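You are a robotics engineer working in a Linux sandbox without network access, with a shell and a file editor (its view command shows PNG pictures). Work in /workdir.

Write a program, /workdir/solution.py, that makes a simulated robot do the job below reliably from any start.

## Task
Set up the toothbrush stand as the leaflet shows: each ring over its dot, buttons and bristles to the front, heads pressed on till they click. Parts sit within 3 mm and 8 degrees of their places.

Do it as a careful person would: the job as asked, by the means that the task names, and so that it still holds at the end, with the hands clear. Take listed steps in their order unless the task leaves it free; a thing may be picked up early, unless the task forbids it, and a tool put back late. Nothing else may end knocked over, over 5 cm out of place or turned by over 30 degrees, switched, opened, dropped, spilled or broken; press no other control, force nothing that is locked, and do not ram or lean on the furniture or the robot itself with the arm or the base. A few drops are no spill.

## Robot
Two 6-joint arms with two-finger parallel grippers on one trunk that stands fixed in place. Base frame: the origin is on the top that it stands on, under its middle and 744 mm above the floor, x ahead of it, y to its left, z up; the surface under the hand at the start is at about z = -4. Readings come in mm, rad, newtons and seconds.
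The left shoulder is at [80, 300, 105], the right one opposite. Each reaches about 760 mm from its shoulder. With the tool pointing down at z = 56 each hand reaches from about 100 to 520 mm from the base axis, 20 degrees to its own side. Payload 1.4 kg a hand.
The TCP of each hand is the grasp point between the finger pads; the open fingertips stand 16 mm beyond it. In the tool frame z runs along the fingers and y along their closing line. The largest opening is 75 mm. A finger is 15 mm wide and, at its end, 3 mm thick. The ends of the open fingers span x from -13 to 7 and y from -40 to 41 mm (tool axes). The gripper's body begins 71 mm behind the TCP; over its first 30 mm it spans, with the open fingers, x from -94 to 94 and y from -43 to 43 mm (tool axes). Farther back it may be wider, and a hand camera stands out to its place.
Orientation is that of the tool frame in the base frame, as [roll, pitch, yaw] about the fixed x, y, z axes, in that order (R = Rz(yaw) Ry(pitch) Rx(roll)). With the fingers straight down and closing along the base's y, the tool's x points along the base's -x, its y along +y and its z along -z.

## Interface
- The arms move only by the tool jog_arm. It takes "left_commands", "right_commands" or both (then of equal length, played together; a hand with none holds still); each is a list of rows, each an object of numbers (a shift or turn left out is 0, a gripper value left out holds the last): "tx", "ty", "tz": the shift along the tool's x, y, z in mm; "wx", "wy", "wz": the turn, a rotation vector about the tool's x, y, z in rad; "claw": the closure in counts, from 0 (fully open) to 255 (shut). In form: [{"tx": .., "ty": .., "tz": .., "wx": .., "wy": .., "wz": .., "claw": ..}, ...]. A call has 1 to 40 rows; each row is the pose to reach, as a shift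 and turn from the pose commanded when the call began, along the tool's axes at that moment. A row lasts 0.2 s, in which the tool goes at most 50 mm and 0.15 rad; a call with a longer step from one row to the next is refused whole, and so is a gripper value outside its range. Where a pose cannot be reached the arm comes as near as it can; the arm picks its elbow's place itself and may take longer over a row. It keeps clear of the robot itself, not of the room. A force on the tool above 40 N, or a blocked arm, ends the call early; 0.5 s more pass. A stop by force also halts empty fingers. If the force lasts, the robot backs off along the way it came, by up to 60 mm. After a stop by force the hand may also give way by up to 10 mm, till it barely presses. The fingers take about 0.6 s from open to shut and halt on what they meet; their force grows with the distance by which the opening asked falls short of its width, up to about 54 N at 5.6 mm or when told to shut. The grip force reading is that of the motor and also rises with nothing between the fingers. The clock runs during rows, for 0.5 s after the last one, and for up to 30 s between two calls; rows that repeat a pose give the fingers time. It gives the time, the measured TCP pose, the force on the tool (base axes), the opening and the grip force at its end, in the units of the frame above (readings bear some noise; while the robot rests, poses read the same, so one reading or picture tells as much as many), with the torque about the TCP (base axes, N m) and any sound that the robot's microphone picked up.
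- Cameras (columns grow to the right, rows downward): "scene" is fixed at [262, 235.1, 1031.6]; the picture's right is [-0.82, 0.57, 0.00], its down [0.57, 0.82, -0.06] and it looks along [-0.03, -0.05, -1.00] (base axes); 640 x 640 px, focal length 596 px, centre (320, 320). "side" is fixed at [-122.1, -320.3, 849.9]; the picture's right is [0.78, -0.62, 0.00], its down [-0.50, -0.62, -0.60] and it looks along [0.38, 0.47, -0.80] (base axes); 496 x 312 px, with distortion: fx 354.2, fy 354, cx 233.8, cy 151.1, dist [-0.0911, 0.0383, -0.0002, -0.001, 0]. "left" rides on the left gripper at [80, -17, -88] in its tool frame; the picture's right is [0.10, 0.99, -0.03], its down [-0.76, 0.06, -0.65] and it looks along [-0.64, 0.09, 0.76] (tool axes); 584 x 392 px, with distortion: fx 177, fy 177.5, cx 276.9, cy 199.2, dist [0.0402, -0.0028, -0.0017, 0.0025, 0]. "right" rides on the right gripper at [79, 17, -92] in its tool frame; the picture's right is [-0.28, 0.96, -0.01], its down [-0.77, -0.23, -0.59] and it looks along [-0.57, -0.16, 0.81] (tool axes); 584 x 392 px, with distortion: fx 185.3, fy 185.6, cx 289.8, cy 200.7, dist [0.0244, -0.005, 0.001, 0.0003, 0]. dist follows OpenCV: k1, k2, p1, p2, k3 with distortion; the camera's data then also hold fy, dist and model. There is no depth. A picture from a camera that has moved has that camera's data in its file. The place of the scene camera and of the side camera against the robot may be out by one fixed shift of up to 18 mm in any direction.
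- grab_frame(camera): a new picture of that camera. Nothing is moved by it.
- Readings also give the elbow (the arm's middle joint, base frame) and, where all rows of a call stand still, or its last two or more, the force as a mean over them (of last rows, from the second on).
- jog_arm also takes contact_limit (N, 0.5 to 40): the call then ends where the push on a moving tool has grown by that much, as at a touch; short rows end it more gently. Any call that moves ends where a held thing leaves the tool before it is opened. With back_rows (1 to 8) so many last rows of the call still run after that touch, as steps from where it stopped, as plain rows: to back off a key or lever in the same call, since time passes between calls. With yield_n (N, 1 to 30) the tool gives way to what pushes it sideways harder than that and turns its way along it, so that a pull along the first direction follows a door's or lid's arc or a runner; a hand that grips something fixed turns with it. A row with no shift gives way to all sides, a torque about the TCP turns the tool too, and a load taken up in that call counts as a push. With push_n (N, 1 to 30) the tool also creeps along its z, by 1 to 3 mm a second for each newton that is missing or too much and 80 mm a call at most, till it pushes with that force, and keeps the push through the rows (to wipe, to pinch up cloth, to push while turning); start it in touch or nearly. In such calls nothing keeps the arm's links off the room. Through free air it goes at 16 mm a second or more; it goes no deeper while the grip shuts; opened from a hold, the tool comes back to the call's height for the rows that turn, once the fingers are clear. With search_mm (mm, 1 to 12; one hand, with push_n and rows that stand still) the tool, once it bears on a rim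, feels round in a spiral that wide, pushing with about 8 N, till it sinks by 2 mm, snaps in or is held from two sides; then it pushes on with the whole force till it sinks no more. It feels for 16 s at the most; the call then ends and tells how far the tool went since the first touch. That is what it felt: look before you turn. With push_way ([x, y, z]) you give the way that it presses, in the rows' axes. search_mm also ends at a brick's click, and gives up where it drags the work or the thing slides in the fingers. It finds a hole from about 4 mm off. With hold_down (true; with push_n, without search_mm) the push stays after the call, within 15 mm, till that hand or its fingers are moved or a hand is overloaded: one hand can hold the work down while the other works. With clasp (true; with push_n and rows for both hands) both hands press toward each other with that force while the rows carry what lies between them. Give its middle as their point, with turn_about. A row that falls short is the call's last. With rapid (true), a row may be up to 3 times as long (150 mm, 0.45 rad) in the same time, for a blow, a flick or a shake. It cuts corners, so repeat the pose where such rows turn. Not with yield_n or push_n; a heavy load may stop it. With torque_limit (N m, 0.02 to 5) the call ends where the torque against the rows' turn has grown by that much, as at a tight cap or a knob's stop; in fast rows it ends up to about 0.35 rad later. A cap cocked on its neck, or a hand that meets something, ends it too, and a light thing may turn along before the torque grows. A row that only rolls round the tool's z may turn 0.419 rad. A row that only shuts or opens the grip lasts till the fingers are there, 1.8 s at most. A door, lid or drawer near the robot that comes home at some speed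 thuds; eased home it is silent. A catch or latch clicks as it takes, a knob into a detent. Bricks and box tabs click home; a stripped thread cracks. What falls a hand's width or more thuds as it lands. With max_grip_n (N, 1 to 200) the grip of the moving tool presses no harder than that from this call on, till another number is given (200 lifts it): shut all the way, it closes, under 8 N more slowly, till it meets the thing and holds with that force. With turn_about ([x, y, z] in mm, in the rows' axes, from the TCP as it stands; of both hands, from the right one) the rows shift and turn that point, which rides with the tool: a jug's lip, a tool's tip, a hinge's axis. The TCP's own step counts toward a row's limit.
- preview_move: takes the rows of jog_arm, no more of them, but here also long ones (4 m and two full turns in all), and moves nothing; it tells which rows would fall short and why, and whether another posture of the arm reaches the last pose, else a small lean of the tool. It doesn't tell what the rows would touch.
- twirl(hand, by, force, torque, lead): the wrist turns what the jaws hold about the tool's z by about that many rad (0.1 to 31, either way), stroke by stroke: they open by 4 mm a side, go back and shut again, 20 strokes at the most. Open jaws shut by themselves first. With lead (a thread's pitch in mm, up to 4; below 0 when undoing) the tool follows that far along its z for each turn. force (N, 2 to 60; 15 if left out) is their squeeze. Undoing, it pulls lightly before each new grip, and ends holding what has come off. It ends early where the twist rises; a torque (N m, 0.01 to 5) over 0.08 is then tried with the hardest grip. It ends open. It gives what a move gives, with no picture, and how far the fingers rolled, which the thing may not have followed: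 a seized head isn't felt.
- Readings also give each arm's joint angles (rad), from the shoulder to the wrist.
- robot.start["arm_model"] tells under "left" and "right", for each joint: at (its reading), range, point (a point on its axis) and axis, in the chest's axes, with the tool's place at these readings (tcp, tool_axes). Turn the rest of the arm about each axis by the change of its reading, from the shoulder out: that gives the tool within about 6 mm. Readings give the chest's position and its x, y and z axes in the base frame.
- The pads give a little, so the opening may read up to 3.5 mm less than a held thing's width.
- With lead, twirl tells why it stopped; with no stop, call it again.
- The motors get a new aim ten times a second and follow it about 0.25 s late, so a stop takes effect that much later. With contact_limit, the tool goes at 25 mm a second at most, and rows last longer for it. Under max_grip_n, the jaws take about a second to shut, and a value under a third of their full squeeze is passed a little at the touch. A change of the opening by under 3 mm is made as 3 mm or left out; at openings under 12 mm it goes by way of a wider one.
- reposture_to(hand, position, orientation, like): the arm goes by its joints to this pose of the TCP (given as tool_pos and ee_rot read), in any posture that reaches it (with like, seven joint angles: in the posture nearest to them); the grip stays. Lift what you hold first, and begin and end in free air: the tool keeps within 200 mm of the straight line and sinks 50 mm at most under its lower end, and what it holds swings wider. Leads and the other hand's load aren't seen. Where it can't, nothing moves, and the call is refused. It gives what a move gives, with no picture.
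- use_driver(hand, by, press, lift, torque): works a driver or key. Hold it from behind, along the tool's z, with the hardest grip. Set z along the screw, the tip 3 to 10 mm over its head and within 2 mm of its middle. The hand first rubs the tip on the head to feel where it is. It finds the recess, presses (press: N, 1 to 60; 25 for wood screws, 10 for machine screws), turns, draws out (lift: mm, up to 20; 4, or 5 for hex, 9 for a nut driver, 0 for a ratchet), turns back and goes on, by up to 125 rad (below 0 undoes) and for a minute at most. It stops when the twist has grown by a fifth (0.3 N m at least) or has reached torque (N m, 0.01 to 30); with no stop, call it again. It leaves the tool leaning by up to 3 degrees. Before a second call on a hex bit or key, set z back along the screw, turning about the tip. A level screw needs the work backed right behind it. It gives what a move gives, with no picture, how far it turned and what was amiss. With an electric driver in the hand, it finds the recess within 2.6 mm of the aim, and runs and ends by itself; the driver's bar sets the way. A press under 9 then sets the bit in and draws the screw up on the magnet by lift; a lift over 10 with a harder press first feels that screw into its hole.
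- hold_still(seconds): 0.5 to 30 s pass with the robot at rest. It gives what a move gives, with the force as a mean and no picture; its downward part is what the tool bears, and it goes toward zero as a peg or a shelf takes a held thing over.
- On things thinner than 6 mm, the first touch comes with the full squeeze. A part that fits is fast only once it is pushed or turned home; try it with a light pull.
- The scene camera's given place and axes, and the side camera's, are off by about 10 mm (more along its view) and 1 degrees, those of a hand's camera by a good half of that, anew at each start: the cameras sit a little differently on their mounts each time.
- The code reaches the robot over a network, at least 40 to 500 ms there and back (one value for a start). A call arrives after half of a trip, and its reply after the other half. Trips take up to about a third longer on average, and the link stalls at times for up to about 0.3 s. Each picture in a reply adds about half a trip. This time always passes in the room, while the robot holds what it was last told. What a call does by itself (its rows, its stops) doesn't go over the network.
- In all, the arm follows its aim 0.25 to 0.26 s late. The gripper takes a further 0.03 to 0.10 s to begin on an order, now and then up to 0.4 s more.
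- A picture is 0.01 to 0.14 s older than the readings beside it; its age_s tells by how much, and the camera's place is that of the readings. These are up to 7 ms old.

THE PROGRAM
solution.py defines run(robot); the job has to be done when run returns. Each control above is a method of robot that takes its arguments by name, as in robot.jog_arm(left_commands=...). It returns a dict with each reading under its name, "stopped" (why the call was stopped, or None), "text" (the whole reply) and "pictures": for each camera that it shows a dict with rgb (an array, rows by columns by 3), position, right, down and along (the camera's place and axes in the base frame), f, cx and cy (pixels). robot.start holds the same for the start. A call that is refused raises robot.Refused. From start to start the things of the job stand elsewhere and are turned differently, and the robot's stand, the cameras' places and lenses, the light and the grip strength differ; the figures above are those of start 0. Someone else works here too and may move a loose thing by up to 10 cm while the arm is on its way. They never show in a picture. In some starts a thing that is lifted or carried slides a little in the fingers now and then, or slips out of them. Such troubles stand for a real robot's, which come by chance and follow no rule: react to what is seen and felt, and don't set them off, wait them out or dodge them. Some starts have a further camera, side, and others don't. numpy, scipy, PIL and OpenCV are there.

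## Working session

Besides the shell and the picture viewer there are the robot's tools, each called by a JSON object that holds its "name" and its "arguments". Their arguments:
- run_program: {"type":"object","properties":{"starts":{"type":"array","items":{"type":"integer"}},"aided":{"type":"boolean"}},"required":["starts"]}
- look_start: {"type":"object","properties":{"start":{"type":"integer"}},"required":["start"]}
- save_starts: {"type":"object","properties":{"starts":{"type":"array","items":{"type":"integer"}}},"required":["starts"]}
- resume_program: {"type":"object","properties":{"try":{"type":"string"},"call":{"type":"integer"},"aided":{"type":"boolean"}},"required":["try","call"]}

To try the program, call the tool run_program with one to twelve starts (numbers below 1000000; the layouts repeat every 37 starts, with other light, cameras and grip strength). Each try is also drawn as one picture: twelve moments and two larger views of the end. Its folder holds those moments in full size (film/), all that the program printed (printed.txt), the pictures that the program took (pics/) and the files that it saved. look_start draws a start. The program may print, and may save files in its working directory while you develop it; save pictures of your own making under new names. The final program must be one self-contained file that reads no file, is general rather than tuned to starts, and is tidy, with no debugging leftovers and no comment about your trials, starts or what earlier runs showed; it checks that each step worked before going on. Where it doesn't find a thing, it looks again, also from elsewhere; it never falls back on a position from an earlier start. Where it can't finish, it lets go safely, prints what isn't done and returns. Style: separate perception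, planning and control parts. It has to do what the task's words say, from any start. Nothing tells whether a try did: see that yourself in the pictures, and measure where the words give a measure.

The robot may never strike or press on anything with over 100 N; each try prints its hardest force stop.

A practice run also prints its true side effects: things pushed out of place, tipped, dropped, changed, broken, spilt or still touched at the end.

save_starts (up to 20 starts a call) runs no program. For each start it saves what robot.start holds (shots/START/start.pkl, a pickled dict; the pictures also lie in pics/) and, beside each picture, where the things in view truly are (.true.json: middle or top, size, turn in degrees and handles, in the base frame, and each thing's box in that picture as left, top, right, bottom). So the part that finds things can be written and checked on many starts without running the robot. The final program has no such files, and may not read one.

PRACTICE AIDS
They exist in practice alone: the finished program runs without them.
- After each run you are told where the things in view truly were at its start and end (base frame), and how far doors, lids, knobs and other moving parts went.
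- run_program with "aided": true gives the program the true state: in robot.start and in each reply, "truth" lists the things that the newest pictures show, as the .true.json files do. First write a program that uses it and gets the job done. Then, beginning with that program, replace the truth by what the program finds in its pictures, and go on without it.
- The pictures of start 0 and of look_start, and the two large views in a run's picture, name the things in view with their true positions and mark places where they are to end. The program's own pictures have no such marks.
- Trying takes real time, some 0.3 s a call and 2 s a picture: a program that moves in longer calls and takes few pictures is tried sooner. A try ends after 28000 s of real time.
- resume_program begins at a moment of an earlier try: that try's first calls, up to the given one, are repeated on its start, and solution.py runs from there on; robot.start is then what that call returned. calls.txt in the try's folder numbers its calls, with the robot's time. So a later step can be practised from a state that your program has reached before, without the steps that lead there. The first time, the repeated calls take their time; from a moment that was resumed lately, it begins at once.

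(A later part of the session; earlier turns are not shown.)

```bash
cd /workdir && cat src/20_camera.py src/21_colour.py src/22_edges.py
```

```text
# ======================================================================================
# Perception: cameras and their calibration
# ======================================================================================

class View:
    """A picture with the lens and the pose of the camera that took it."""

    def __init__(self, name, picture):
        self.name = name
        self.rgb = np.ascontiguousarray(picture["rgb"], dtype=np.uint8)
        self.focal = np.array([picture["f"], picture.get("fy", picture["f"])], float)
        self.centre = np.array([picture["cx"], picture["cy"]], float) - 0.5
        self.distortion = np.array(picture.get("dist", np.zeros(5)), float)
        axes = np.array([picture["right"], picture["down"], picture["along"]]).T
        self.pose = make_pose(Rotation.from_matrix(axes).as_matrix(), picture["position"])
        self.size = np.array(self.rgb.shape[1::-1])
        self.blocked = np.zeros(self.rgb.shape[:2], bool)
        self.posture = None
        self.tool = None
        self.doubt = 0.6

    @property
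    def eye(self):
        return self.pose[:3, 3]

    def project(self, points):
        local = unapply(self.pose, points)
        flat = local[..., :2] / np.maximum(local[..., 2:], 1e-3)
        widest = 0.65 * norm(self.size / self.focal)
        flat = flat * np.minimum(1, widest / np.maximum(norm(flat), 1e-9))[..., None]
        x, y = flat[..., 0], flat[..., 1]
        k1, k2, p1, p2, k3 = self.distortion
        r = x * x + y * y
        gain = 1 + r * (k1 + r * (k2 + r * k3))
        bent = np.stack([x * gain + 2 * p1 * x * y + p2 * (r + 2 * x * x),
                         y * gain + p1 * (r + 2 * y * y) + 2 * p2 * x * y], -1)
        return bent * self.focal + self.centre

    def straighten(self, pixels):
        """Pixels as coordinates on the undistorted plane at unit depth."""
        bent = (np.asarray(pixels, float).reshape(-1, 1, 2) - self.centre) / self.focal
        stop = (cv2.TERM_CRITERIA_COUNT, 20, 0)
        return cv2.undistortPointsIter(bent, np.eye(3), self.distortion, None, None, stop)[:, 0]

    def rays(self, pixels):
        flat = self.straighten(pixels)
        return unit(np.c_[flat, np.ones(len(flat))]) @ self.pose[:3, :3].T

    def on_level(self, pixels, height):
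        rays = self.rays(pixels)
        return self.eye + rays * ((height - self.eye[2]) / np.minimum(rays[:, 2:], -1e-3))

    def shows(self, pixels, margin=2):
        """Which pixels lie inside the picture and clear of the robot."""
        inside = ((pixels >= margin) & (pixels <= self.size - 1 - margin)).all(-1)
        return inside & ~self.lookup(self.blocked, pixels)

    def lookup(self, image, pixels):
        index = np.clip(np.rint(pixels), 0, self.size - 1).astype(int)
        return image[index[..., 1], index[..., 0]]

    @staticmethod
    def sample(image, pixels, method=cv2.INTER_CUBIC):
        """Values between pixels, for a two-dimensional array of places."""
        return cv2.remap(image, pixels.astype(np.float32), None, method, borderMode=cv2.BORDER_REPLICATE)

    def levels(self):
        """The picture with its shadows stretched, for finding edges."""
        return 22 * np.sqrt(self.rgb.astype(np.float32) + 12)

    def outline_mask(self, clouds):
        """The pixels inside the convex outline of any of some clouds of points."""
        mask = np.zeros(self.rgb.shape[:2], np.uint8)
        for points in clouds:
            ahead = points[unapply(self.pose, points)[:, 2] > 8]
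            if len(ahead) > 2:
                cv2.fillConvexPoly(mask, cv2.convexHull(np.rint(self.project(ahead)).astype(np.int32)), 1)
        return mask > 0

    def pixel_size(self, point):
        return max(unapply(self.pose, point)[2], 20.0) / self.focal[0]


@dataclass
class Posture:
    """Joint readings, and how far the commands pull ahead of them."""
    joints: np.ndarray
    pull: np.ndarray


class ArmCalibration:
    """Where an arm's fingers and camera truly are for given joint readings.

    The values are the joints' offsets, their sag per N m, their backlash, the error of the
    camera's mount and that of the arm's foot. Readings are taken to be about right in the home pose.
    """

    EXPECTED = np.r_[np.zeros(6), 1e-3 * np.array([0, 1.0, 1.4, 4, 15, 0, -2.7, -0.6, -0.5, -0.5, -1.1, -1.2]),
                     np.zeros(12)]
    SPREAD = np.r_[1e-3 * np.array([7, 9, 11, 40, 35, 50, 0.01, 0.4, 1, 3, 6, 1, 0.7, 0.3, 0.3, 0.4, 0.6, 0.5]),
                   6, 6, 11, 0.012, 0.012, 0.012, 2, 2, 1.5, 0.001, 0.001, 0.001]
    SCATTER = 1e-3 * np.array([1.2, 0.6, 0.7, 1.2, 1.2, 1.2])
    HOME = (338, 0, 18)
    REST_PULL = 1e-3 * np.array([0, -1, 1, -2, 0, 0])

    def __init__(self, kinematics, mount):
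        self.kinematics = kinematics
        self.stated_mount = mount
        self.values = self.EXPECTED.copy()
        self.home = kinematics.solve(make_pose(rot_y(np.pi), kinematics.base + self.HOME))
        points, axes, tool = kinematics.frames(self.home)
        self.home_slopes = np.cross(axes, tool[:3, 3] - points).T

    @property
    def mount(self):
        return self.stated_mount @ make_pose(rot_exp(self.values[21:24]), self.values[18:21])

    @property
    def foot(self):
        read, true = self.kinematics.pose([self.home, self.home + self.values[:6]])[:, :3, 3]
        return shifted(turned_about(self.kinematics.base, self.values[27:30]), self.values[24:27] + read - true)

    def joint_terms(self, posture):
        side = np.clip((posture.pull - self.REST_PULL) / 0.004, -1, 1)
        return np.hstack([np.eye(6), np.diag(self.kinematics.gravity(posture.joints)), np.diag(side)])

    def true_joints(self, posture):
        return posture.joints + self.joint_terms(posture) @ self.values[:18]

    def tool_at(self, joints):
        return self.foot @ self.kinematics.pose(joints)

    def joints_for(self, tool):
        return self.kinematics.solve(invert(self.foot) @ tool)

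    def camera_with_slopes(self, posture, scatter):
        """The camera's pose, and its shift and turn per calibration value and per joint."""
        points, axes, flange = self.kinematics.frames(self.true_joints(posture) + scatter)
        camera = self.foot @ flange @ self.mount
        eye, rotation = camera[:3, 3], camera[:3, :3]
        by_joint = np.vstack([np.cross(axes, eye - points).T, axes.T])
        by_foot = np.eye(6)
        by_foot[:3, 3:] = np.cross(np.eye(3), eye - self.kinematics.base).T
        by_value = np.hstack([by_joint @ self.joint_terms(posture), np.kron(np.eye(2), rotation), by_foot])
        by_value[:3, :6] -= self.home_slopes
        return camera, by_value, by_joint


def match_features(views):
    """Picture features, as rows of view index and undistorted place, and pairs that look alike."""
    sift = cv2.SIFT_create(nfeatures=900, contrastThreshold=0.02, enable_precise_upscale=True)
    features, looks = [], []
    for index, view in enumerate(views):
        free = cv2.erode((~view.blocked).astype(np.uint8), np.ones((11, 11)))
        keys, look = sift.detectAndCompute(cv2.cvtColor(view.rgb, cv2.COLOR_RGB2GRAY), free)
        if len(keys) > 10:
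            features.append(np.c_[np.full(len(keys), index), view.straighten([key.pt for key in keys])])
            looks.append(np.sqrt(look / look.sum(1, keepdims=True)))
    firsts = np.cumsum([0] + [len(look) for look in looks])
    pairs = []
    for i, j in itertools.combinations(range(len(looks)), 2):
        likeness = looks[i] @ looks[j].T
        rows, best = np.arange(len(likeness)), likeness.argmax(1)
        top = likeness[rows, best]
        mutual = top >= likeness.max(0)[best]
        likeness[rows, best] = 0
        good = mutual & (1 - top < 0.45 * (1 - likeness.max(1)))
        pairs.append(np.c_[rows[good] + firsts[i], best[good] + firsts[j]])
    return np.vstack(features), np.vstack(pairs)


def link_tracks(views, features, pairs, tolerance):
    """Landmarks from those pairs whose rays meet; returns sightings, their landmarks and the places."""
    owner = features[:, 0].astype(int)
    poses = np.array([view.pose for view in views])[owner]
    eyes = poses[:, :3, 3]
    rays = unit(np.einsum("nij,nj->ni", poses[:, :3, :3], np.c_[features[:, 1:], np.ones(len(owner))]))
    a, b = pairs.T
    baseline = unit(eyes[b] - eyes[a])
    miss = abs((unit(np.cross(baseline, rays[a])) * rays[b]).sum(1))
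    converge = ((rays[a] - rays[b]) * baseline).sum(1) > -tolerance
    a, b = pairs[(miss < tolerance) & converge].T
    count, track = connected_components(coo_matrix((np.ones(len(a)), (a, b)), (len(owner),) * 2), False)
    across = np.eye(3) - rays[:, :, None] * rays[:, None, :]
    normal, right = np.zeros((count, 3, 3)), np.zeros((count, 3))
    np.add.at(normal, track, across)
    np.add.at(right, track, np.einsum("nij,nj->ni", across, eyes))
    places = np.linalg.solve(normal + 1e-9 * np.eye(3), right[..., None])[..., 0]
    sizes = np.bincount(track)
    agrees = norm(unit(places[track] - eyes) - rays) < 2 * tolerance
    sound = (np.bincount(track, agrees) >= np.maximum(3, 0.7 * sizes))
    sound &= np.linalg.eigvalsh(normal)[:, 0] > 0.003 * sizes
    keep = sound[track] & agrees & (norm(places[track] - eyes) > 60)
    used, track = np.unique(track[keep], return_inverse=True)
    return features[keep], track, places[used]


def adjust_bundle(views, calibrations, sightings, track, places, scatter, first_width):
    """Fits calibration values, each picture's joint scatter and the landmarks to the sightings."""
    owner, count, marks = sightings[:, 0].astype(int), len(views), len(places)
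    size = len(ArmCalibration.EXPECTED)
    focal = np.array([view.focal[0] for view in views])[owner, None]
    prior = 1 / np.r_[np.tile(ArmCalibration.SPREAD, 2), np.tile(ArmCalibration.SCATTER, count)] ** 2
    for width in np.maximum(first_width * 0.7 ** np.arange(14), 0.5):
        chain = np.zeros((6 * count, len(prior)))
        for i, view in enumerate(views):
            view.pose, by_value, by_joint = calibrations[view.name].camera_with_slopes(view.posture, scatter[i])
            first = size * HANDS.index(view.name)
            chain[6 * i:6 * i + 6, first:first + size] = by_value
            chain[6 * i:6 * i + 6, 2 * size + 6 * i:2 * size + 6 * i + 6] = by_joint
        poses = np.array([view.pose for view in views])[owner]
        offsets = places[track] - poses[:, :3, 3]
        local = np.einsum("nji,nj->ni", poses[:, :3, :3], offsets)
        depth = np.maximum(local[:, 2:], 20)
        errors = (local[:, :2] / depth - sightings[:, 1:]) * focal
        weights = 1 / (1 + (norm(errors) / width) ** 2) / max(width, 0.6) ** 2
        lens = np.concatenate([np.broadcast_to(np.eye(2), (len(local), 2, 2)), -(local[:, :2] / depth)[..., None]], 2)
        by_place = (lens * (focal / depth)[..., None]) @ poses[:, :3, :3].transpose(0, 2, 1)
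        slopes = np.concatenate([-by_place, np.cross(by_place, offsets[:, None]), by_place], 2)
        blocks = slopes.transpose(0, 2, 1) @ slopes * weights[:, None, None]
        pulls = np.einsum("nki,nk,n->ni", slopes, errors, weights)
        own, mixed = np.zeros((count, 6, 6)), np.zeros((count, marks, 6, 3))
        mark_blocks = np.tile(1e-5 * np.eye(3), (marks, 1, 1))
        view_pull, mark_pull = np.zeros((count, 6)), np.zeros((marks, 3))
        np.add.at(own, owner, blocks[:, :6, :6])
        np.add.at(mixed, (owner, track), blocks[:, :6, 6:])
        np.add.at(mark_blocks, track, blocks[:, 6:, 6:])
        np.add.at(view_pull, owner, pulls[:, :6])
        np.add.at(mark_pull, track, pulls[:, 6:])
        mark_inverse = np.linalg.inv(mark_blocks)
        scaled = (mixed @ mark_inverse).transpose(0, 2, 1, 3).reshape(6 * count, -1)
        mixed = mixed.transpose(0, 2, 1, 3).reshape(6 * count, -1)
        reduced = block_diag(*own) - scaled @ mixed.T
        strain = np.concatenate([calibrations[hand].values - ArmCalibration.EXPECTED for hand in HANDS]
                                + [scatter.ravel()])
        step = -np.linalg.solve(chain.T @ reduced @ chain + np.diag(prior),
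                                chain.T @ (view_pull.ravel() - scaled @ mark_pull.ravel()) + prior * strain)
        mark_pull += (mixed.T @ (chain @ step)).reshape(-1, 3)
        places -= np.einsum("nij,nj->ni", mark_inverse, mark_pull)
        for k, hand in enumerate(HANDS):
            calibrations[hand].values += step[k * size:(k + 1) * size]
        scatter += step[2 * size:].reshape(-1, 6)
    return norm(errors)


def calibrate_arms(views, calibrations):
    """Calibrates both arms from hand pictures of the still scene; returns the sound landmarks."""
    features, pairs = match_features(views)
    scatter = np.zeros((len(views), 6))
    for tolerance, width in ((0.07, 10.0), (0.012, 2.0), (0.006, 0.5)):
        sightings, track, places = link_tracks(views, features, pairs, tolerance)
        errors = adjust_bundle(views, calibrations, sightings, track, places, scatter, width)
    debug("calibration", len(places), len(errors), np.median(errors), scatter.std(0) * 1e3)
    return places[np.bincount(track, errors < 0.8) >= 4]


# ======================================================================================
# Perception: colours
# ======================================================================================

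def tint(rgb):
    """Colours as log red over green, log blue over green, and a tenth of the log brightness."""
    red, green, blue = np.moveaxis(np.log(np.asarray(rgb, np.float32) + 3), -1, 0)
    return np.stack([red - green, blue - green, 0.1 * green], -1)


class Palette:
    """The colours of the scene as tints against white; the grey fingers tell each camera's white."""

    DOT_COLOURS = ("pink", "teal", "yellow")
    STRESS = np.array([1, 1, 2.5], np.float32)
    FINGER = (0.07, -0.08, -0.137)
    USUAL = {"pink": (0.52, 0.18, -0.05), "teal": (-0.8, 0.02, -0.04), "yellow": (0.15, -1.0, -0.01),
             "blue": (-0.3, 0.24, -0.09), "mint": (-0.12, -0.17, -0.05), "white": (0.04, -0.04, -0.02),
             "dark": (0.04, -0.04, -0.17), "board": (0.2, -0.15, -0.05), "table": (0.13, -0.3, -0.01)}

    def __init__(self, views, shapes):
        self.colours = {name: np.array(value, np.float32) for name, value in self.USUAL.items()}
        self.white = {}
        for hand in HANDS:
            greys = []
            for view in (view for view in views if view.name == hand):
                fingers = shapes[hand].hand(view.tool, view.opening)[:6]
                mask = view.outline_mask([apply(pose, hull.rim) for hull, pose in fingers])
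                greys.append(np.median(tint(view.rgb[ndimage.binary_erosion(mask, iterations=8)]), 0))
            self.white[hand] = (np.median(greys, 0) - self.FINGER).astype(np.float32)

    def balance(self, view):
        view.tints = tint(cv2.GaussianBlur(view.rgb, (0, 0), 0.6)) - self.white[view.name]

    def likeness(self, name, tints):
        """From 0 to 1: how much nearer tints are to one colour than to any other."""
        own = self.colours[name]
        rivals = np.array([value for other, value in self.colours.items() if other != name])
        gaps = own - rivals
        leads = (tints @ gaps.T - ((own + rivals) / 2 * gaps).sum(1)) / (gaps ** 2).sum(1)
        return np.clip(0.5 + 2.5 * leads.min(-1), 0, 1)

    def contrast(self, name, inside, outside):
        """From 0 to 1: how well the step from a background to a patch leads toward a colour.

        The colour may be seen in plain light, or in shade and tinged by the board.
        """
        step, best = (inside - outside) * self.STRESS, 0
        for light in (0, self.colours["board"] * np.float32([0.6, 0.6, 0.7])):
            way = (self.colours[name] + light - outside) * self.STRESS
            length = (way ** 2).sum(-1) + 0.003
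            progress = (step * way).sum(-1) / length
            stray = ((step - progress[..., None] * way) ** 2 / self.STRESS).sum(-1)
            straight = np.exp(-0.5 * stray / (0.002 + 0.12 * length * progress ** 2))
            best = np.maximum(best, np.clip(np.minimum(progress / 0.5, 2.6 - progress), 0, 1) * straight)
        return best


def level_grid(low, high, step, height):
    """A grid of points on a level, indexed by x and y."""
    x, y = np.meshgrid(np.arange(low[0], high[0], step), np.arange(low[1], high[1], step), indexing="ij")
    return np.stack([x, y, np.full(x.shape, height)], -1).astype(float)


def common_tints(views, points):
    """The median tint that the pictures show at each point of a grid, and how many show it."""
    layers = np.full((len(views),) + points.shape, np.inf, np.float32)
    for layer, view in zip(layers, views):
        pixels, sight = view.project(points), view.eye - points
        seen = view.shows(pixels) & (sight[..., 2] > 0.25 * norm(sight)) & (norm(sight) < 3 * view.focal[0])
        layer[seen] = view.sample(view.tints, pixels, cv2.INTER_LINEAR)[seen]
    counts = np.isfinite(layers[..., 0]).sum(0)
    layers.sort(0)
    middle = [np.take_along_axis(layers, index[None, ..., None], 0)[0] for index in ((counts - 1) // 2, counts // 2)]
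    return np.nan_to_num((middle[0] + middle[1]) / 2, posinf=0.0), counts


# ======================================================================================
# Perception: fitting outlines to the edges in pictures
# ======================================================================================

def find_edges(view, points, outward, reach):
    """Looks across projected outline points for the nearest strong edge.

    Returns how many pixels outward each edge lies, the directions of the search and a weight for each.
    """
    pixels = view.project(points)
    along = unit(view.project(points + 0.1 * np.cross(unit(points - view.eye), outward)) - pixels)
    across = along[:, ::-1] * [1, -1]
    steps = np.arange(-np.ceil(2 * reach) - 2, np.ceil(2 * reach) + 3) / 2
    line = pixels[:, None] + steps[:, None] * across[:, None]
    strips = view.sample(view.levels, np.hstack([line + side * along[:, None] for side in (-0.8, 0, 0.8)]))
    profile = strips.reshape(len(points), 3, len(steps), 3).mean(1)
    slope = norm(profile[:, 2:] - profile[:, :-2])
    before, here, after, steps = slope[:, :-2], slope[:, 1:-1], slope[:, 2:], steps[2:-2]
    score = np.sqrt(here) * ((here >= before) & (here > after)) * np.exp(-0.5 * (steps / reach) ** 2)
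    pick = np.arange(len(points)), score.argmax(1)
    before, here, after = before[pick], here[pick], after[pick]
    offset = steps[pick[1]] + np.clip(0.25 * (after - before) / np.maximum(2 * here - before - after, 1e-6), -0.3, 0.3)
    return offset, across, (score[pick] > 0) * np.clip((here - 4) / 12, 0, 1)


def open_to_view(view, points, others):
    """Which points the picture shows, clear of the robot and of other things."""
    seen = view.shows(view.project(points)) & (unapply(view.pose, points)[..., 2] > 20)
    for other in others:
        if seen.any():
            seen[seen] = ~other.hides(view.eye, points[seen])
    return seen


@dataclass
class Fit:
    """A fitted pose, the growth in size, the share of the outline that lies on edges, and the share in view."""
    pose: np.ndarray
    growth: float
    support: float
    seen: float


def fit_outline(shape, pose, views, freedom, others=(), reach=4.0, pivot=None, growth=0.0):
    """Moves a shape until its outline lies on the pictures' edges.

    The columns of freedom are the likely errors of the pose: shifts and turns about the pivot.
    Each picture may be out by a small shift of its own, and all edges by a common swell.
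    """
    pivot = apply(pose, shape.middle) if pivot is None else pivot
    size = freedom.shape[1]
    values = np.zeros(size + 2 + 2 * len(views))

    def current():
        motion = freedom @ values[:size]
        return shifted(turned_about(pivot, motion[3:]) @ pose, motion[:3]), pivot + motion[:3], 1 + growth * values[size]

    for span in np.maximum(reach * 0.72 ** np.arange(8), 1.5):
        moved, centre, grown = current()
        normal, pull = np.eye(len(values)), -values.copy()
        on_edge = in_view = best_share = 0.0
        for k, view in enumerate(views):
            points, outward = shape.outline(unapply(moved, view.eye))
            points, outward = apply(moved, grown * points), outward @ moved[:3, :3].T
            seen = open_to_view(view, points, others)
            if seen.sum() < 5:
                continue
            points, outward, pixel = points[seen], outward[seen], view.pixel_size(centre)
            offsets, across, weights = find_edges(view, points, outward, span)
            gradient = ((view.project(points[:, None] + 0.1 * np.eye(3)) - view.project(points)[:, None])
                        * across[:, None]).sum(2) / 0.1
            slopes = np.zeros((len(points), len(values)))
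            slopes[:, :size] = np.hstack([gradient, np.cross(points - centre, gradient)]) @ freedom
            slopes[:, size] = growth * (gradient * (points - moved[:3, 3])).sum(1)
            slopes[:, size + 1] = 0.2
            slopes[:, size + 2 + 2 * k:size + 4 + 2 * k] = across * view.doubt / pixel
            errors = offsets - slopes[:, size + 1:] @ values[size + 1:]
            worth = min(1.0, 1.2 / pixel) ** 2
            on_edge += worth * ((weights > 0.15) & (abs(errors) < max(0.8, 0.7 / pixel))).sum()
            in_view, best_share = in_view + worth * len(points), max(best_share, seen.mean())
            weights = worth * weights / (1 + (errors / (0.35 * span)) ** 2) / 0.8 ** 2
            normal += slopes.T @ (slopes * weights[:, None])
            pull += slopes.T @ (weights * errors)
        values += np.linalg.solve(normal, pull)
    moved, _, grown = current()
    return Fit(moved, grown, on_edge / max(in_view, 1e-6), best_share)
```

```bash
cd /workdir && cat src/24_find.py src/26_scene.py
```

```text
# ======================================================================================
# Perception: finding the stand and the parts
# ======================================================================================

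@dataclass(eq=False)
class Part:
    """A part as it was last seen."""
    kind: Kind
    colour: str
    shape: Shape
    pose: np.ndarray
    score: float = 0.0

    def __str__(self):
        return f"{self.colour} {self.kind.name}"

    @property
    def middle(self):
        return apply(self.pose, self.shape.middle)

    @property
    def lying(self):
        return abs(self.pose[2, 2]) < 0.7

    def hides(self, eye, points):
        rays, offset = unit(points - eye), self.middle - eye
        if (norm(np.cross(rays, offset)) > self.shape.middle[2] + self.kind.radius).all():
            return np.zeros(len(points), bool)
        return self.shape.hides(unapply(self.pose, eye), unapply(self.pose, points), 1.0)

    def overlaps(self, other):
        mine, theirs = (apply(part.pose, part.shape.discs[:, :3]) for part in (self, other))
        return (norm(mine[:, None] - theirs) < 0.6 * (self.shape.discs[:, 6:7] + other.shape.discs[:, 6])).any()


class Site:
    """The stand and the board under it. The stand's x points to its front, its y to the robot's right."""

    BOARD_THICKNESS, BOARD_BORDER = 9.0, 8.0

    def __init__(self, pose, scale, dot_colours):
        self.pose, self.scale, self.dot_colours = pose, scale, dot_colours
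        self.shape = stand_shape(scale)
        self.board_pose, self.board_edges = pose, (np.inf, np.inf, np.inf)

    def spot(self, point):
        return self.pose @ make_pose(position=self.scale * np.array(point))

    def inside_board(self, points):
        """How far points lie inside the board's front, left and right edge."""
        front, right, _ = np.moveaxis(unapply(self.board_pose, points), -1, 0)
        return np.min([edge - out for edge, out in zip(self.board_edges, (front, -right, right))], 0)

    def floor(self, points):
        return self.board_pose[2, 3] - self.BOARD_THICKNESS * self.scale * (self.inside_board(points) < 0)

    def under_stand(self, points):
        return (abs(unapply(self.pose, points)[..., :2]) < self.scale * np.add(PLATE_CORNER, PLATE[0][0] - 3)).all(-1)

    def far_off(self, points):
        """Which points lie so far from the board that walls may stand there."""
        return (self.inside_board(points) < -240) | (unapply(self.board_pose, points)[..., 0] < -380)

    def in_work_area(self, points):
        """Leaves out the work place next door, and what lies far off."""
        front, right, _ = np.moveaxis(unapply(self.board_pose, points), -1, 0)
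        return ~self.far_off(points) & ((right > -self.board_edges[1] - 45) | (front > self.board_edges[0] + 25))


def best_views(views, point, count):
    seeing = [view for view in views if open_to_view(view, point + circle(8, 0, around(4)), ()).sum() > 2]
    return sorted(seeing, key=lambda view: norm(view.eye - point) / view.focal[0])[:count]


def find_stand(views, palette):
    """Looks for a long white plate with three dots of different colours."""
    step = 3.0
    grid = level_grid((40, -650), (600, 650), step, PLATE_TOP)
    tints, counts = common_tints(views, grid)
    plates = ndimage.binary_fill_holes((palette.likeness("white", tints) > 0.5) & (counts > 1))
    plates = cv2.morphologyEx(plates.astype(np.uint8), cv2.MORPH_OPEN,
                              cv2.getStructuringElement(cv2.MORPH_ELLIPSE, (17, 17)))
    labels, count = ndimage.label(plates)
    for label in range(1, count + 1):
        centre, sides, angle = cv2.minAreaRect(grid[labels == label, :2].astype(np.float32))
        scale = max(sides) / (2 * (PLATE_CORNER[1] + PLATE[0][0]))
        if not (0.8 < scale < 1.25 and 2.3 < max(sides) / min(sides) < 4):
            continue
        near = best_views(views, np.r_[centre, PLATE_TOP], 14)
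        front = np.radians(angle) + np.pi / 2 * (sides[0] > sides[1])
        fits = [fit_outline(stand_shape(scale), make_pose(rot_z(front + flip), np.r_[centre, height]), near,
                            np.diag([8, 8, 8, 0, 0, 0.05]), reach=7, growth=0.05)
                for flip in (0, np.pi) for height in (-6, 2, 10)]
        fit = max(fits, key=lambda fit: fit.support)
        dots = apply(fit.pose, scale * fit.growth * (DOTS[:, None] + circle(4, 0, around(8))))
        colours = np.median(common_tints(near, dots)[0], 1)
        likeness = np.array([palette.likeness(name, colours) for name in palette.DOT_COLOURS])
        if likeness.max(1).min() > 0.5:
            names = [palette.DOT_COLOURS[k] for k in likeness.argmax(0)]
            palette.colours.update(zip(names, colours))
            return Site(fit.pose, scale * fit.growth, names)
    return None


def find_board(views, palette, site):
    """Finds the light border of the board around the stand, and the colours of board and table."""
    distances, edges, insides, outsides = np.arange(0, 300, 1.5), [], [], []
    for direction, start, widths in (((1, 0, 0), 58, (-250, 250)), ((0, -1, 0), 200, (-200, 40)),
                                     ((0, 1, 0), 200, (-40, 200))):
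        lines = ((start + distances)[:, None, None] * np.array(direction)
                 + np.linspace(*widths, 60)[:, None] * np.cross(UP, direction))
        profile = np.median(common_tints(views, apply(site.pose, site.scale * lines))[0], 1)
        rise = (profile[4:] - profile[:-4]) @ [0, -1, 10]
        border = np.argmax(rise > min(0.25, 0.6 * rise.max())) + 3
        edges.append(site.scale * (start + distances[border] + site.BOARD_BORDER))
        insides.append(profile[max(border - 40, 0):border - 2])
        outsides.append(profile[border + 12:border + 28])
    site.board_edges = tuple(edges)
    palette.colours.update(board=np.median(np.vstack(insides), 0), table=np.median(np.vstack(outsides), 0))


def resting_pose(part, rotation, spot):
    """The pose in which a part, so turned, has its middle over a spot of the floor."""
    lowest = (part.shape.creases[:, 0] @ rotation[2]).min()
    return make_pose(rotation, spot - np.r_[(rotation @ part.shape.middle)[:2], lowest])


def lying_turn(kind, direction, roll=0.0):
    return rot_z(direction) @ rot_y(np.pi / 2 - kind.taper) @ rot_z(roll)


def colour_contrast(part, views, palette, others=(), shifts=np.zeros((1, 3)), band=0.0):
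    """How much more of a part's colour lies just inside its outline than outside, for some shifts of it."""
    total, weight = np.zeros(len(shifts)), 1e-6
    for view in views:
        points, outward = part.shape.outline(unapply(part.pose, view.eye), marks=False)
        every = slice(None, None, len(points) // 40 + 1)
        points, outward = apply(part.pose, points[every]), outward[every] @ part.pose[:3, :3].T
        seen, pixel = open_to_view(view, points, others), view.pixel_size(part.middle)
        if seen.sum() > 5:
            step = outward[seen] * max(band, 1.6 * pixel, 1.4)
            pixels = view.project(np.vstack([points[seen] - step, points[seen] + step]) + shifts[:, None])
            contrast = palette.contrast(part.colour, *np.hsplit(view.sample(view.tints, pixels), 2))
            one_sided = norm(contrast @ (outward[seen] - outward[seen].mean(0))) / seen.sum()
            worth = seen.mean() * min(1.0, 1.2 / pixel) ** 2
            total, weight = total + worth * (contrast.mean(1) - 0.7 * one_sided), weight + worth
    return total / max(weight, 0.3)


def align_by_colour(part, spot, lying, views, palette, others):
    """The best resting pose of a part near a spot."""
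    def trial(direction, centre, along, across):
        rotation = lying_turn(part.kind, direction) if lying else part.pose[:3, :3]
        shifts = level_grid((-2, -2), (3, 3), 1, 0).reshape(-1, 3) * [along, across, 0] @ rot_z(direction).T
        moved = replace(part, pose=resting_pose(part, rotation, centre))
        scores = colour_contrast(moved, views, palette, others, shifts, band=0.8 * across)
        return scores.max(), direction, centre + shifts[scores.argmax()], rotation

    across = 0.3 * part.kind.radius
    along, turn = max(across, 0.25 * part.shape.middle[2] * lying), np.pi / 8
    trials = [trial(direction, spot, along, across) for direction in around(16 if lying else 1)]
    for _ in range(3):
        _, direction, centre, _ = max(trials, key=lambda row: row[0])
        along, across, turn = 0.55 * along, 0.55 * across, 0.5 * turn
        trials = [trial(direction + side * turn, centre, along, across) for side in ((-1, 0, 1) if lying else (0,))]
    score, _, centre, rotation = max(trials, key=lambda row: row[0])
    return replace(part, pose=resting_pose(part, rotation, centre), score=score)


def turned_on_axis(part, angle):
    return replace(part, pose=part.pose @ make_pose(rot_z(angle)))


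def face_forward(part, views, others):
    """A handle or head turned about its axis to where its dark panel or its blue bristles show."""
    angles, scale = around(72), part.shape.scale
    if part.kind is HANDLE:
        marked = circle(HANDLE.radius, np.linspace(55, 90, 5)[:, None], angles)
        plain = circle(HANDLE.radius - 1, np.linspace(106, 114, 5)[:, None], angles)
    else:
        marked = circle(np.linspace(5, 8.5, 5)[:, None], BRUSH_HEIGHT, angles)
        plain = circle(np.linspace(-2.5, -0.5, 5)[:, None], BRUSH_HEIGHT, angles)
    points = apply(part.pose, scale * np.vstack([marked, plain]))
    total, weight = np.zeros(72), np.full(72, 0.1)
    for view in views:
        step = np.subtract(*view.sample(view.tints, view.project(points)).reshape(2, 5, 72, 3).mean(1))
        worth = open_to_view(view, points[2], others) * open_to_view(view, points[7], others) / view.pixel_size(points[2, 0]) ** 2
        if part.kind is HANDLE:
            facing = (unit(view.eye - points[2]) * (circle(1, 0, angles) @ part.pose[:3, :3].T)).sum(1)
            worth, sign = worth * np.maximum(facing - 0.12, 0), np.clip(step @ [-2, 2, -10] - 0.6, -0.4, 0.4)
        else:
            sign = step @ [-1, 1, 0]
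        total, weight = total + worth * sign, weight + worth
    return turned_on_axis(part, angles[ndimage.gaussian_filter1d(total / weight, 5, mode="wrap").argmax()])


def follow_bristles(part, views):
    """A head turned a little, so that its brush runs along the stripes between the tufts."""
    turns = np.linspace(-0.35, 0.35, 71)
    strength = np.zeros(len(turns))
    for view in views:
        sight = unit(unapply(part.pose, view.eye) - part.shape.scale * BRUSH_HEIGHT * UP)
        stripes = circle(5.0, np.linspace(3.6, 7.8, 6)[:, None], np.arctan2(sight[1], -sight[2]) + np.linspace(-1, 1, 25))
        stripes = part.shape.scale * (stripes @ rot_y(np.pi / 2).T + BRUSH_HEIGHT * UP).reshape(-1, 3)
        middle = stripes.mean(0)
        points = apply(part.pose, middle + (stripes - middle) @ rot_z(-turns))
        grey = view.sample(view.levels, view.project(points))[..., 0].reshape(len(turns), 6, 25)
        strength += (np.diff(grey.mean(1)) ** 2).mean(1) * (1 - sight[0] ** 2)
    part = turned_on_axis(part, turns[ndimage.gaussian_filter1d(strength, 5).argmax()])
    part.dbg = strength.max()
    return part


def resting_freedom(part, shift=3.0):
    """The likely errors of a part that rests on the floor."""
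    freedom = np.diag([shift, shift, 0.7, 0, 0, 0.3 * (part.lying or part.kind.keyed)])
    if part.lying:
        freedom[3:, 3] = 0.3 * part.kind.keyed * part.pose[:3, 2]
        freedom[3:, 4] = 0.02 * np.cross(UP, part.pose[:3, 2])
    return freedom


def sharpen(part, views, palette, others, freedom, reach=3.0):
    """A part fitted to the edges in some pictures, and scored by its edges and its colour."""
    fit = fit_outline(part.shape, part.pose, views, freedom, others, reach)
    part = replace(part, pose=fit.pose)
    part.score = np.sqrt(max(colour_contrast(part, views, palette, others)[0], 0) * max(fit.support - 0.25, 0) / 0.75)
    part.dbg = (colour_contrast(part, views, palette, others)[0], fit.support)
    return part


def find_parts(wanted, views, palette, site, known=()):
    """Looks all over the work area for loose parts of some kinds and colours; the likeliest come first."""
    step = 3.0
    ground = level_grid((-110, site.pose[1, 3] - 600), (640, site.pose[1, 3] + 600), step, 0)
    ground[..., 2] = site.floor(ground)
    overhead = functools.cache(lambda height: common_tints(views, ground + height * UP))
    found = []
    for (kind, colour), lying in itertools.product(dict.fromkeys(wanted), (False, True)):
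        model = Part(kind, colour, part_shape(kind, site.scale), site.pose)
        height = 1.3 * kind.radius if lying else kind.plainest
        tints, counts = overhead(min((8, 24, 64, 110), key=lambda level: abs(level - height)))
        patch, around_it = (cv2.GaussianBlur(tints, (0, 0), share * kind.radius / step) for share in (0.4, 2.0))
        blobs = palette.contrast(colour, patch, around_it) * (counts > 0)
        for part in known:
            blobs *= norm(ground[..., :2] - part.middle[:2]) > part.kind.radius
        blobs = cv2.GaussianBlur(blobs.astype(np.float32), (0, 0), 0.5 * kind.radius / step)
        blobs -= cv2.GaussianBlur(blobs, (0, 0), 2.0 * kind.radius / step)
        peaks = (blobs == ndimage.maximum_filter(blobs, int(2 * kind.radius / step) | 1)) & (blobs > 0.1)
        peaks &= site.in_work_area(ground) & ~site.under_stand(ground)
        guesses = []
        for rank, spot in enumerate(ground[peaks][np.argsort(-blobs[peaks])][:10 if lying else 40]):
            near = best_views(views, spot + 0.6 * height * UP, 8)
            guesses.append((align_by_colour(model, spot, lying, near, palette, known), near, rank))
        for guess, near, rank in sorted(guesses, key=lambda row: -row[0].score)[:8]:
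            if guess.score > 0.15:
                if kind.keyed:
                    guess = face_forward(sharpen(guess, near, palette, known, resting_freedom(guess)), views, known)
                found.append(sharpen(guess, near, palette, known, resting_freedom(guess)))
                found[-1].rank = rank
    return sorted(found, key=lambda part: -part.score)


# ======================================================================================
# Perception: what is known of the work place
# ======================================================================================

class Scene:
    """The site, the parts found so far, and whatever else stands around."""

    SURE, LIKELY = 0.5, 0.3

    def __init__(self, site, palette):
        self.site, self.palette = site, palette
        self.kit = ([(CUP, "mint")] * 2 + [(HANDLE, "white")] * 3 + [(HEAD, "white")] * 3 + [(COVER, "blue")] * 3
                    + [(RING, colour) for colour in site.dot_colours])
        self.parts = []
        self.clutter = []

    def others(self, part):
        return [other for other in self.parts if other is not part]

    def missing(self):
        wanted = list(self.kit)
        for part in self.parts:
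            wanted.remove((part.kind, part.colour))
        return wanted

    def is_new(self, guess):
        """Whether a guess is of a missing sort and leaves room for the known parts."""
        return (guess.kind, guess.colour) in self.missing() and not any(guess.overlaps(part) for part in self.parts)

    def discover(self, views):
        """Adds the missing parts that the pictures show for sure, and returns the doubtful guesses."""
        guesses = find_parts(self.missing(), views, self.palette, self.site, self.parts)
        doubtful, count = [], len(self.parts)
        for guess in filter(self.is_new, guesses):
            guess = self.settle_on_floor(guess, best_views(views, guess.middle, 8))
            (self.parts if guess.score > self.SURE else doubtful).append(guess)
        if self.missing() and len(self.parts) > count:
            return self.discover(views)
        return [guess for guess in doubtful if guess.score > self.LIKELY]

    def settle_on_floor(self, part, views):
        """The best of the ways in which a part can rest where it was seen: either end up, or lying either way."""
        others = [other for other in self.others(part) if not other.overlaps(part)]
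        spot = np.r_[part.middle[:2], self.site.floor(part.middle)]
        direction = heading(part.pose[:3, 2])
        turns = ([lying_turn(part.kind, direction + flip) for flip in (0, np.pi)] if part.lying
                 else [np.eye(3), rot_x(np.pi)][:1 + (part.kind in (COVER, CUP))])
        choices = []
        for turn in turns:
            choice = replace(part, pose=resting_pose(part, turn, spot))
            if part.kind.keyed:
                choice = face_forward(sharpen(choice, views, self.palette, others, resting_freedom(choice)), views, others)
            choices.append(sharpen(choice, views, self.palette, others, resting_freedom(choice)))
        debug("   rest", part, [round(choice.score, 2) for choice in choices])
        return max(choices, key=lambda choice: choice.score - 0.1 * (choice.pose[2, 2] < -0.7))

    def out_of_place(self, view):
        """The parts that a picture should show plainly, but does not."""
        gone = []
        for part in self.parts:
            points = apply(part.pose, part.shape.outline(unapply(part.pose, view.eye), marks=False)[0])
            if (view.pixel_size(part.middle) < 1.8 and len(points) > 5
                    and open_to_view(view, points, self.others(part)).mean() > 0.7
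                    and sharpen(part, [view], self.palette, self.others(part), 2 * np.eye(6, 3)).score < 0.15):
                gone.append(part)
        return gone

    def map_clutter(self, views, landmarks):
        """Notes, as outlines with heights, the leaflet, the handles' holders and other things nearby."""
        site, level = self.site, self.site.pose[2, 3]
        local = unapply(site.pose, landmarks)
        loose = np.array([norm(landmarks[:, :2] - part.middle[:2]) < 45 for part in self.parts]).any(0)
        raised = (local[:, 2] > 15) & ~loose
        behind = raised & (site.inside_board(landmarks) > 0) & (local[:, 0] < -190)
        self.clutter = [(point + circle(35, 0, around(8)), point[2] + 15)
                        for point in landmarks[raised & ~site.in_work_area(landmarks) & ~behind]]
        self.clutter += [(part.middle + circle(20, 0, around(12)), level + 13) for part in self.parts
                         if part.kind is HANDLE and not part.lying]
        slope, foot = stats.siegelslopes(local[behind, 0], local[behind, 2])
        sheet = local[behind & (abs(local[:, 0] - foot - slope * local[:, 2]) < 5)]
        left, right = sheet[:, 1].min() - 35, sheet[:, 1].max() + 35
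        for height in np.arange(0, sheet[:, 2].max() + 30, 6):
            strip = itertools.product((foot + slope * height, foot + slope * height - 150), (left, right), (0,))
            self.clutter.append((apply(site.pose, list(strip)), level + height + 6))
        ground = level_grid((-110, site.pose[1, 3] - 660), (640, site.pose[1, 3] + 660), 6, level + 15)
        tints, counts = common_tints(views, ground)
        cloth = ndimage.binary_opening((self.palette.likeness("blue", tints) > 0.5) & (counts > 0), iterations=4)
        depths = 6 * ndimage.distance_transform_edt(cloth)
        self.clutter += [(point + circle(5, 0, around(4)), level + min(15 + depth, 60))
                         for point, depth in zip(ground[cloth], depths[cloth])]
```

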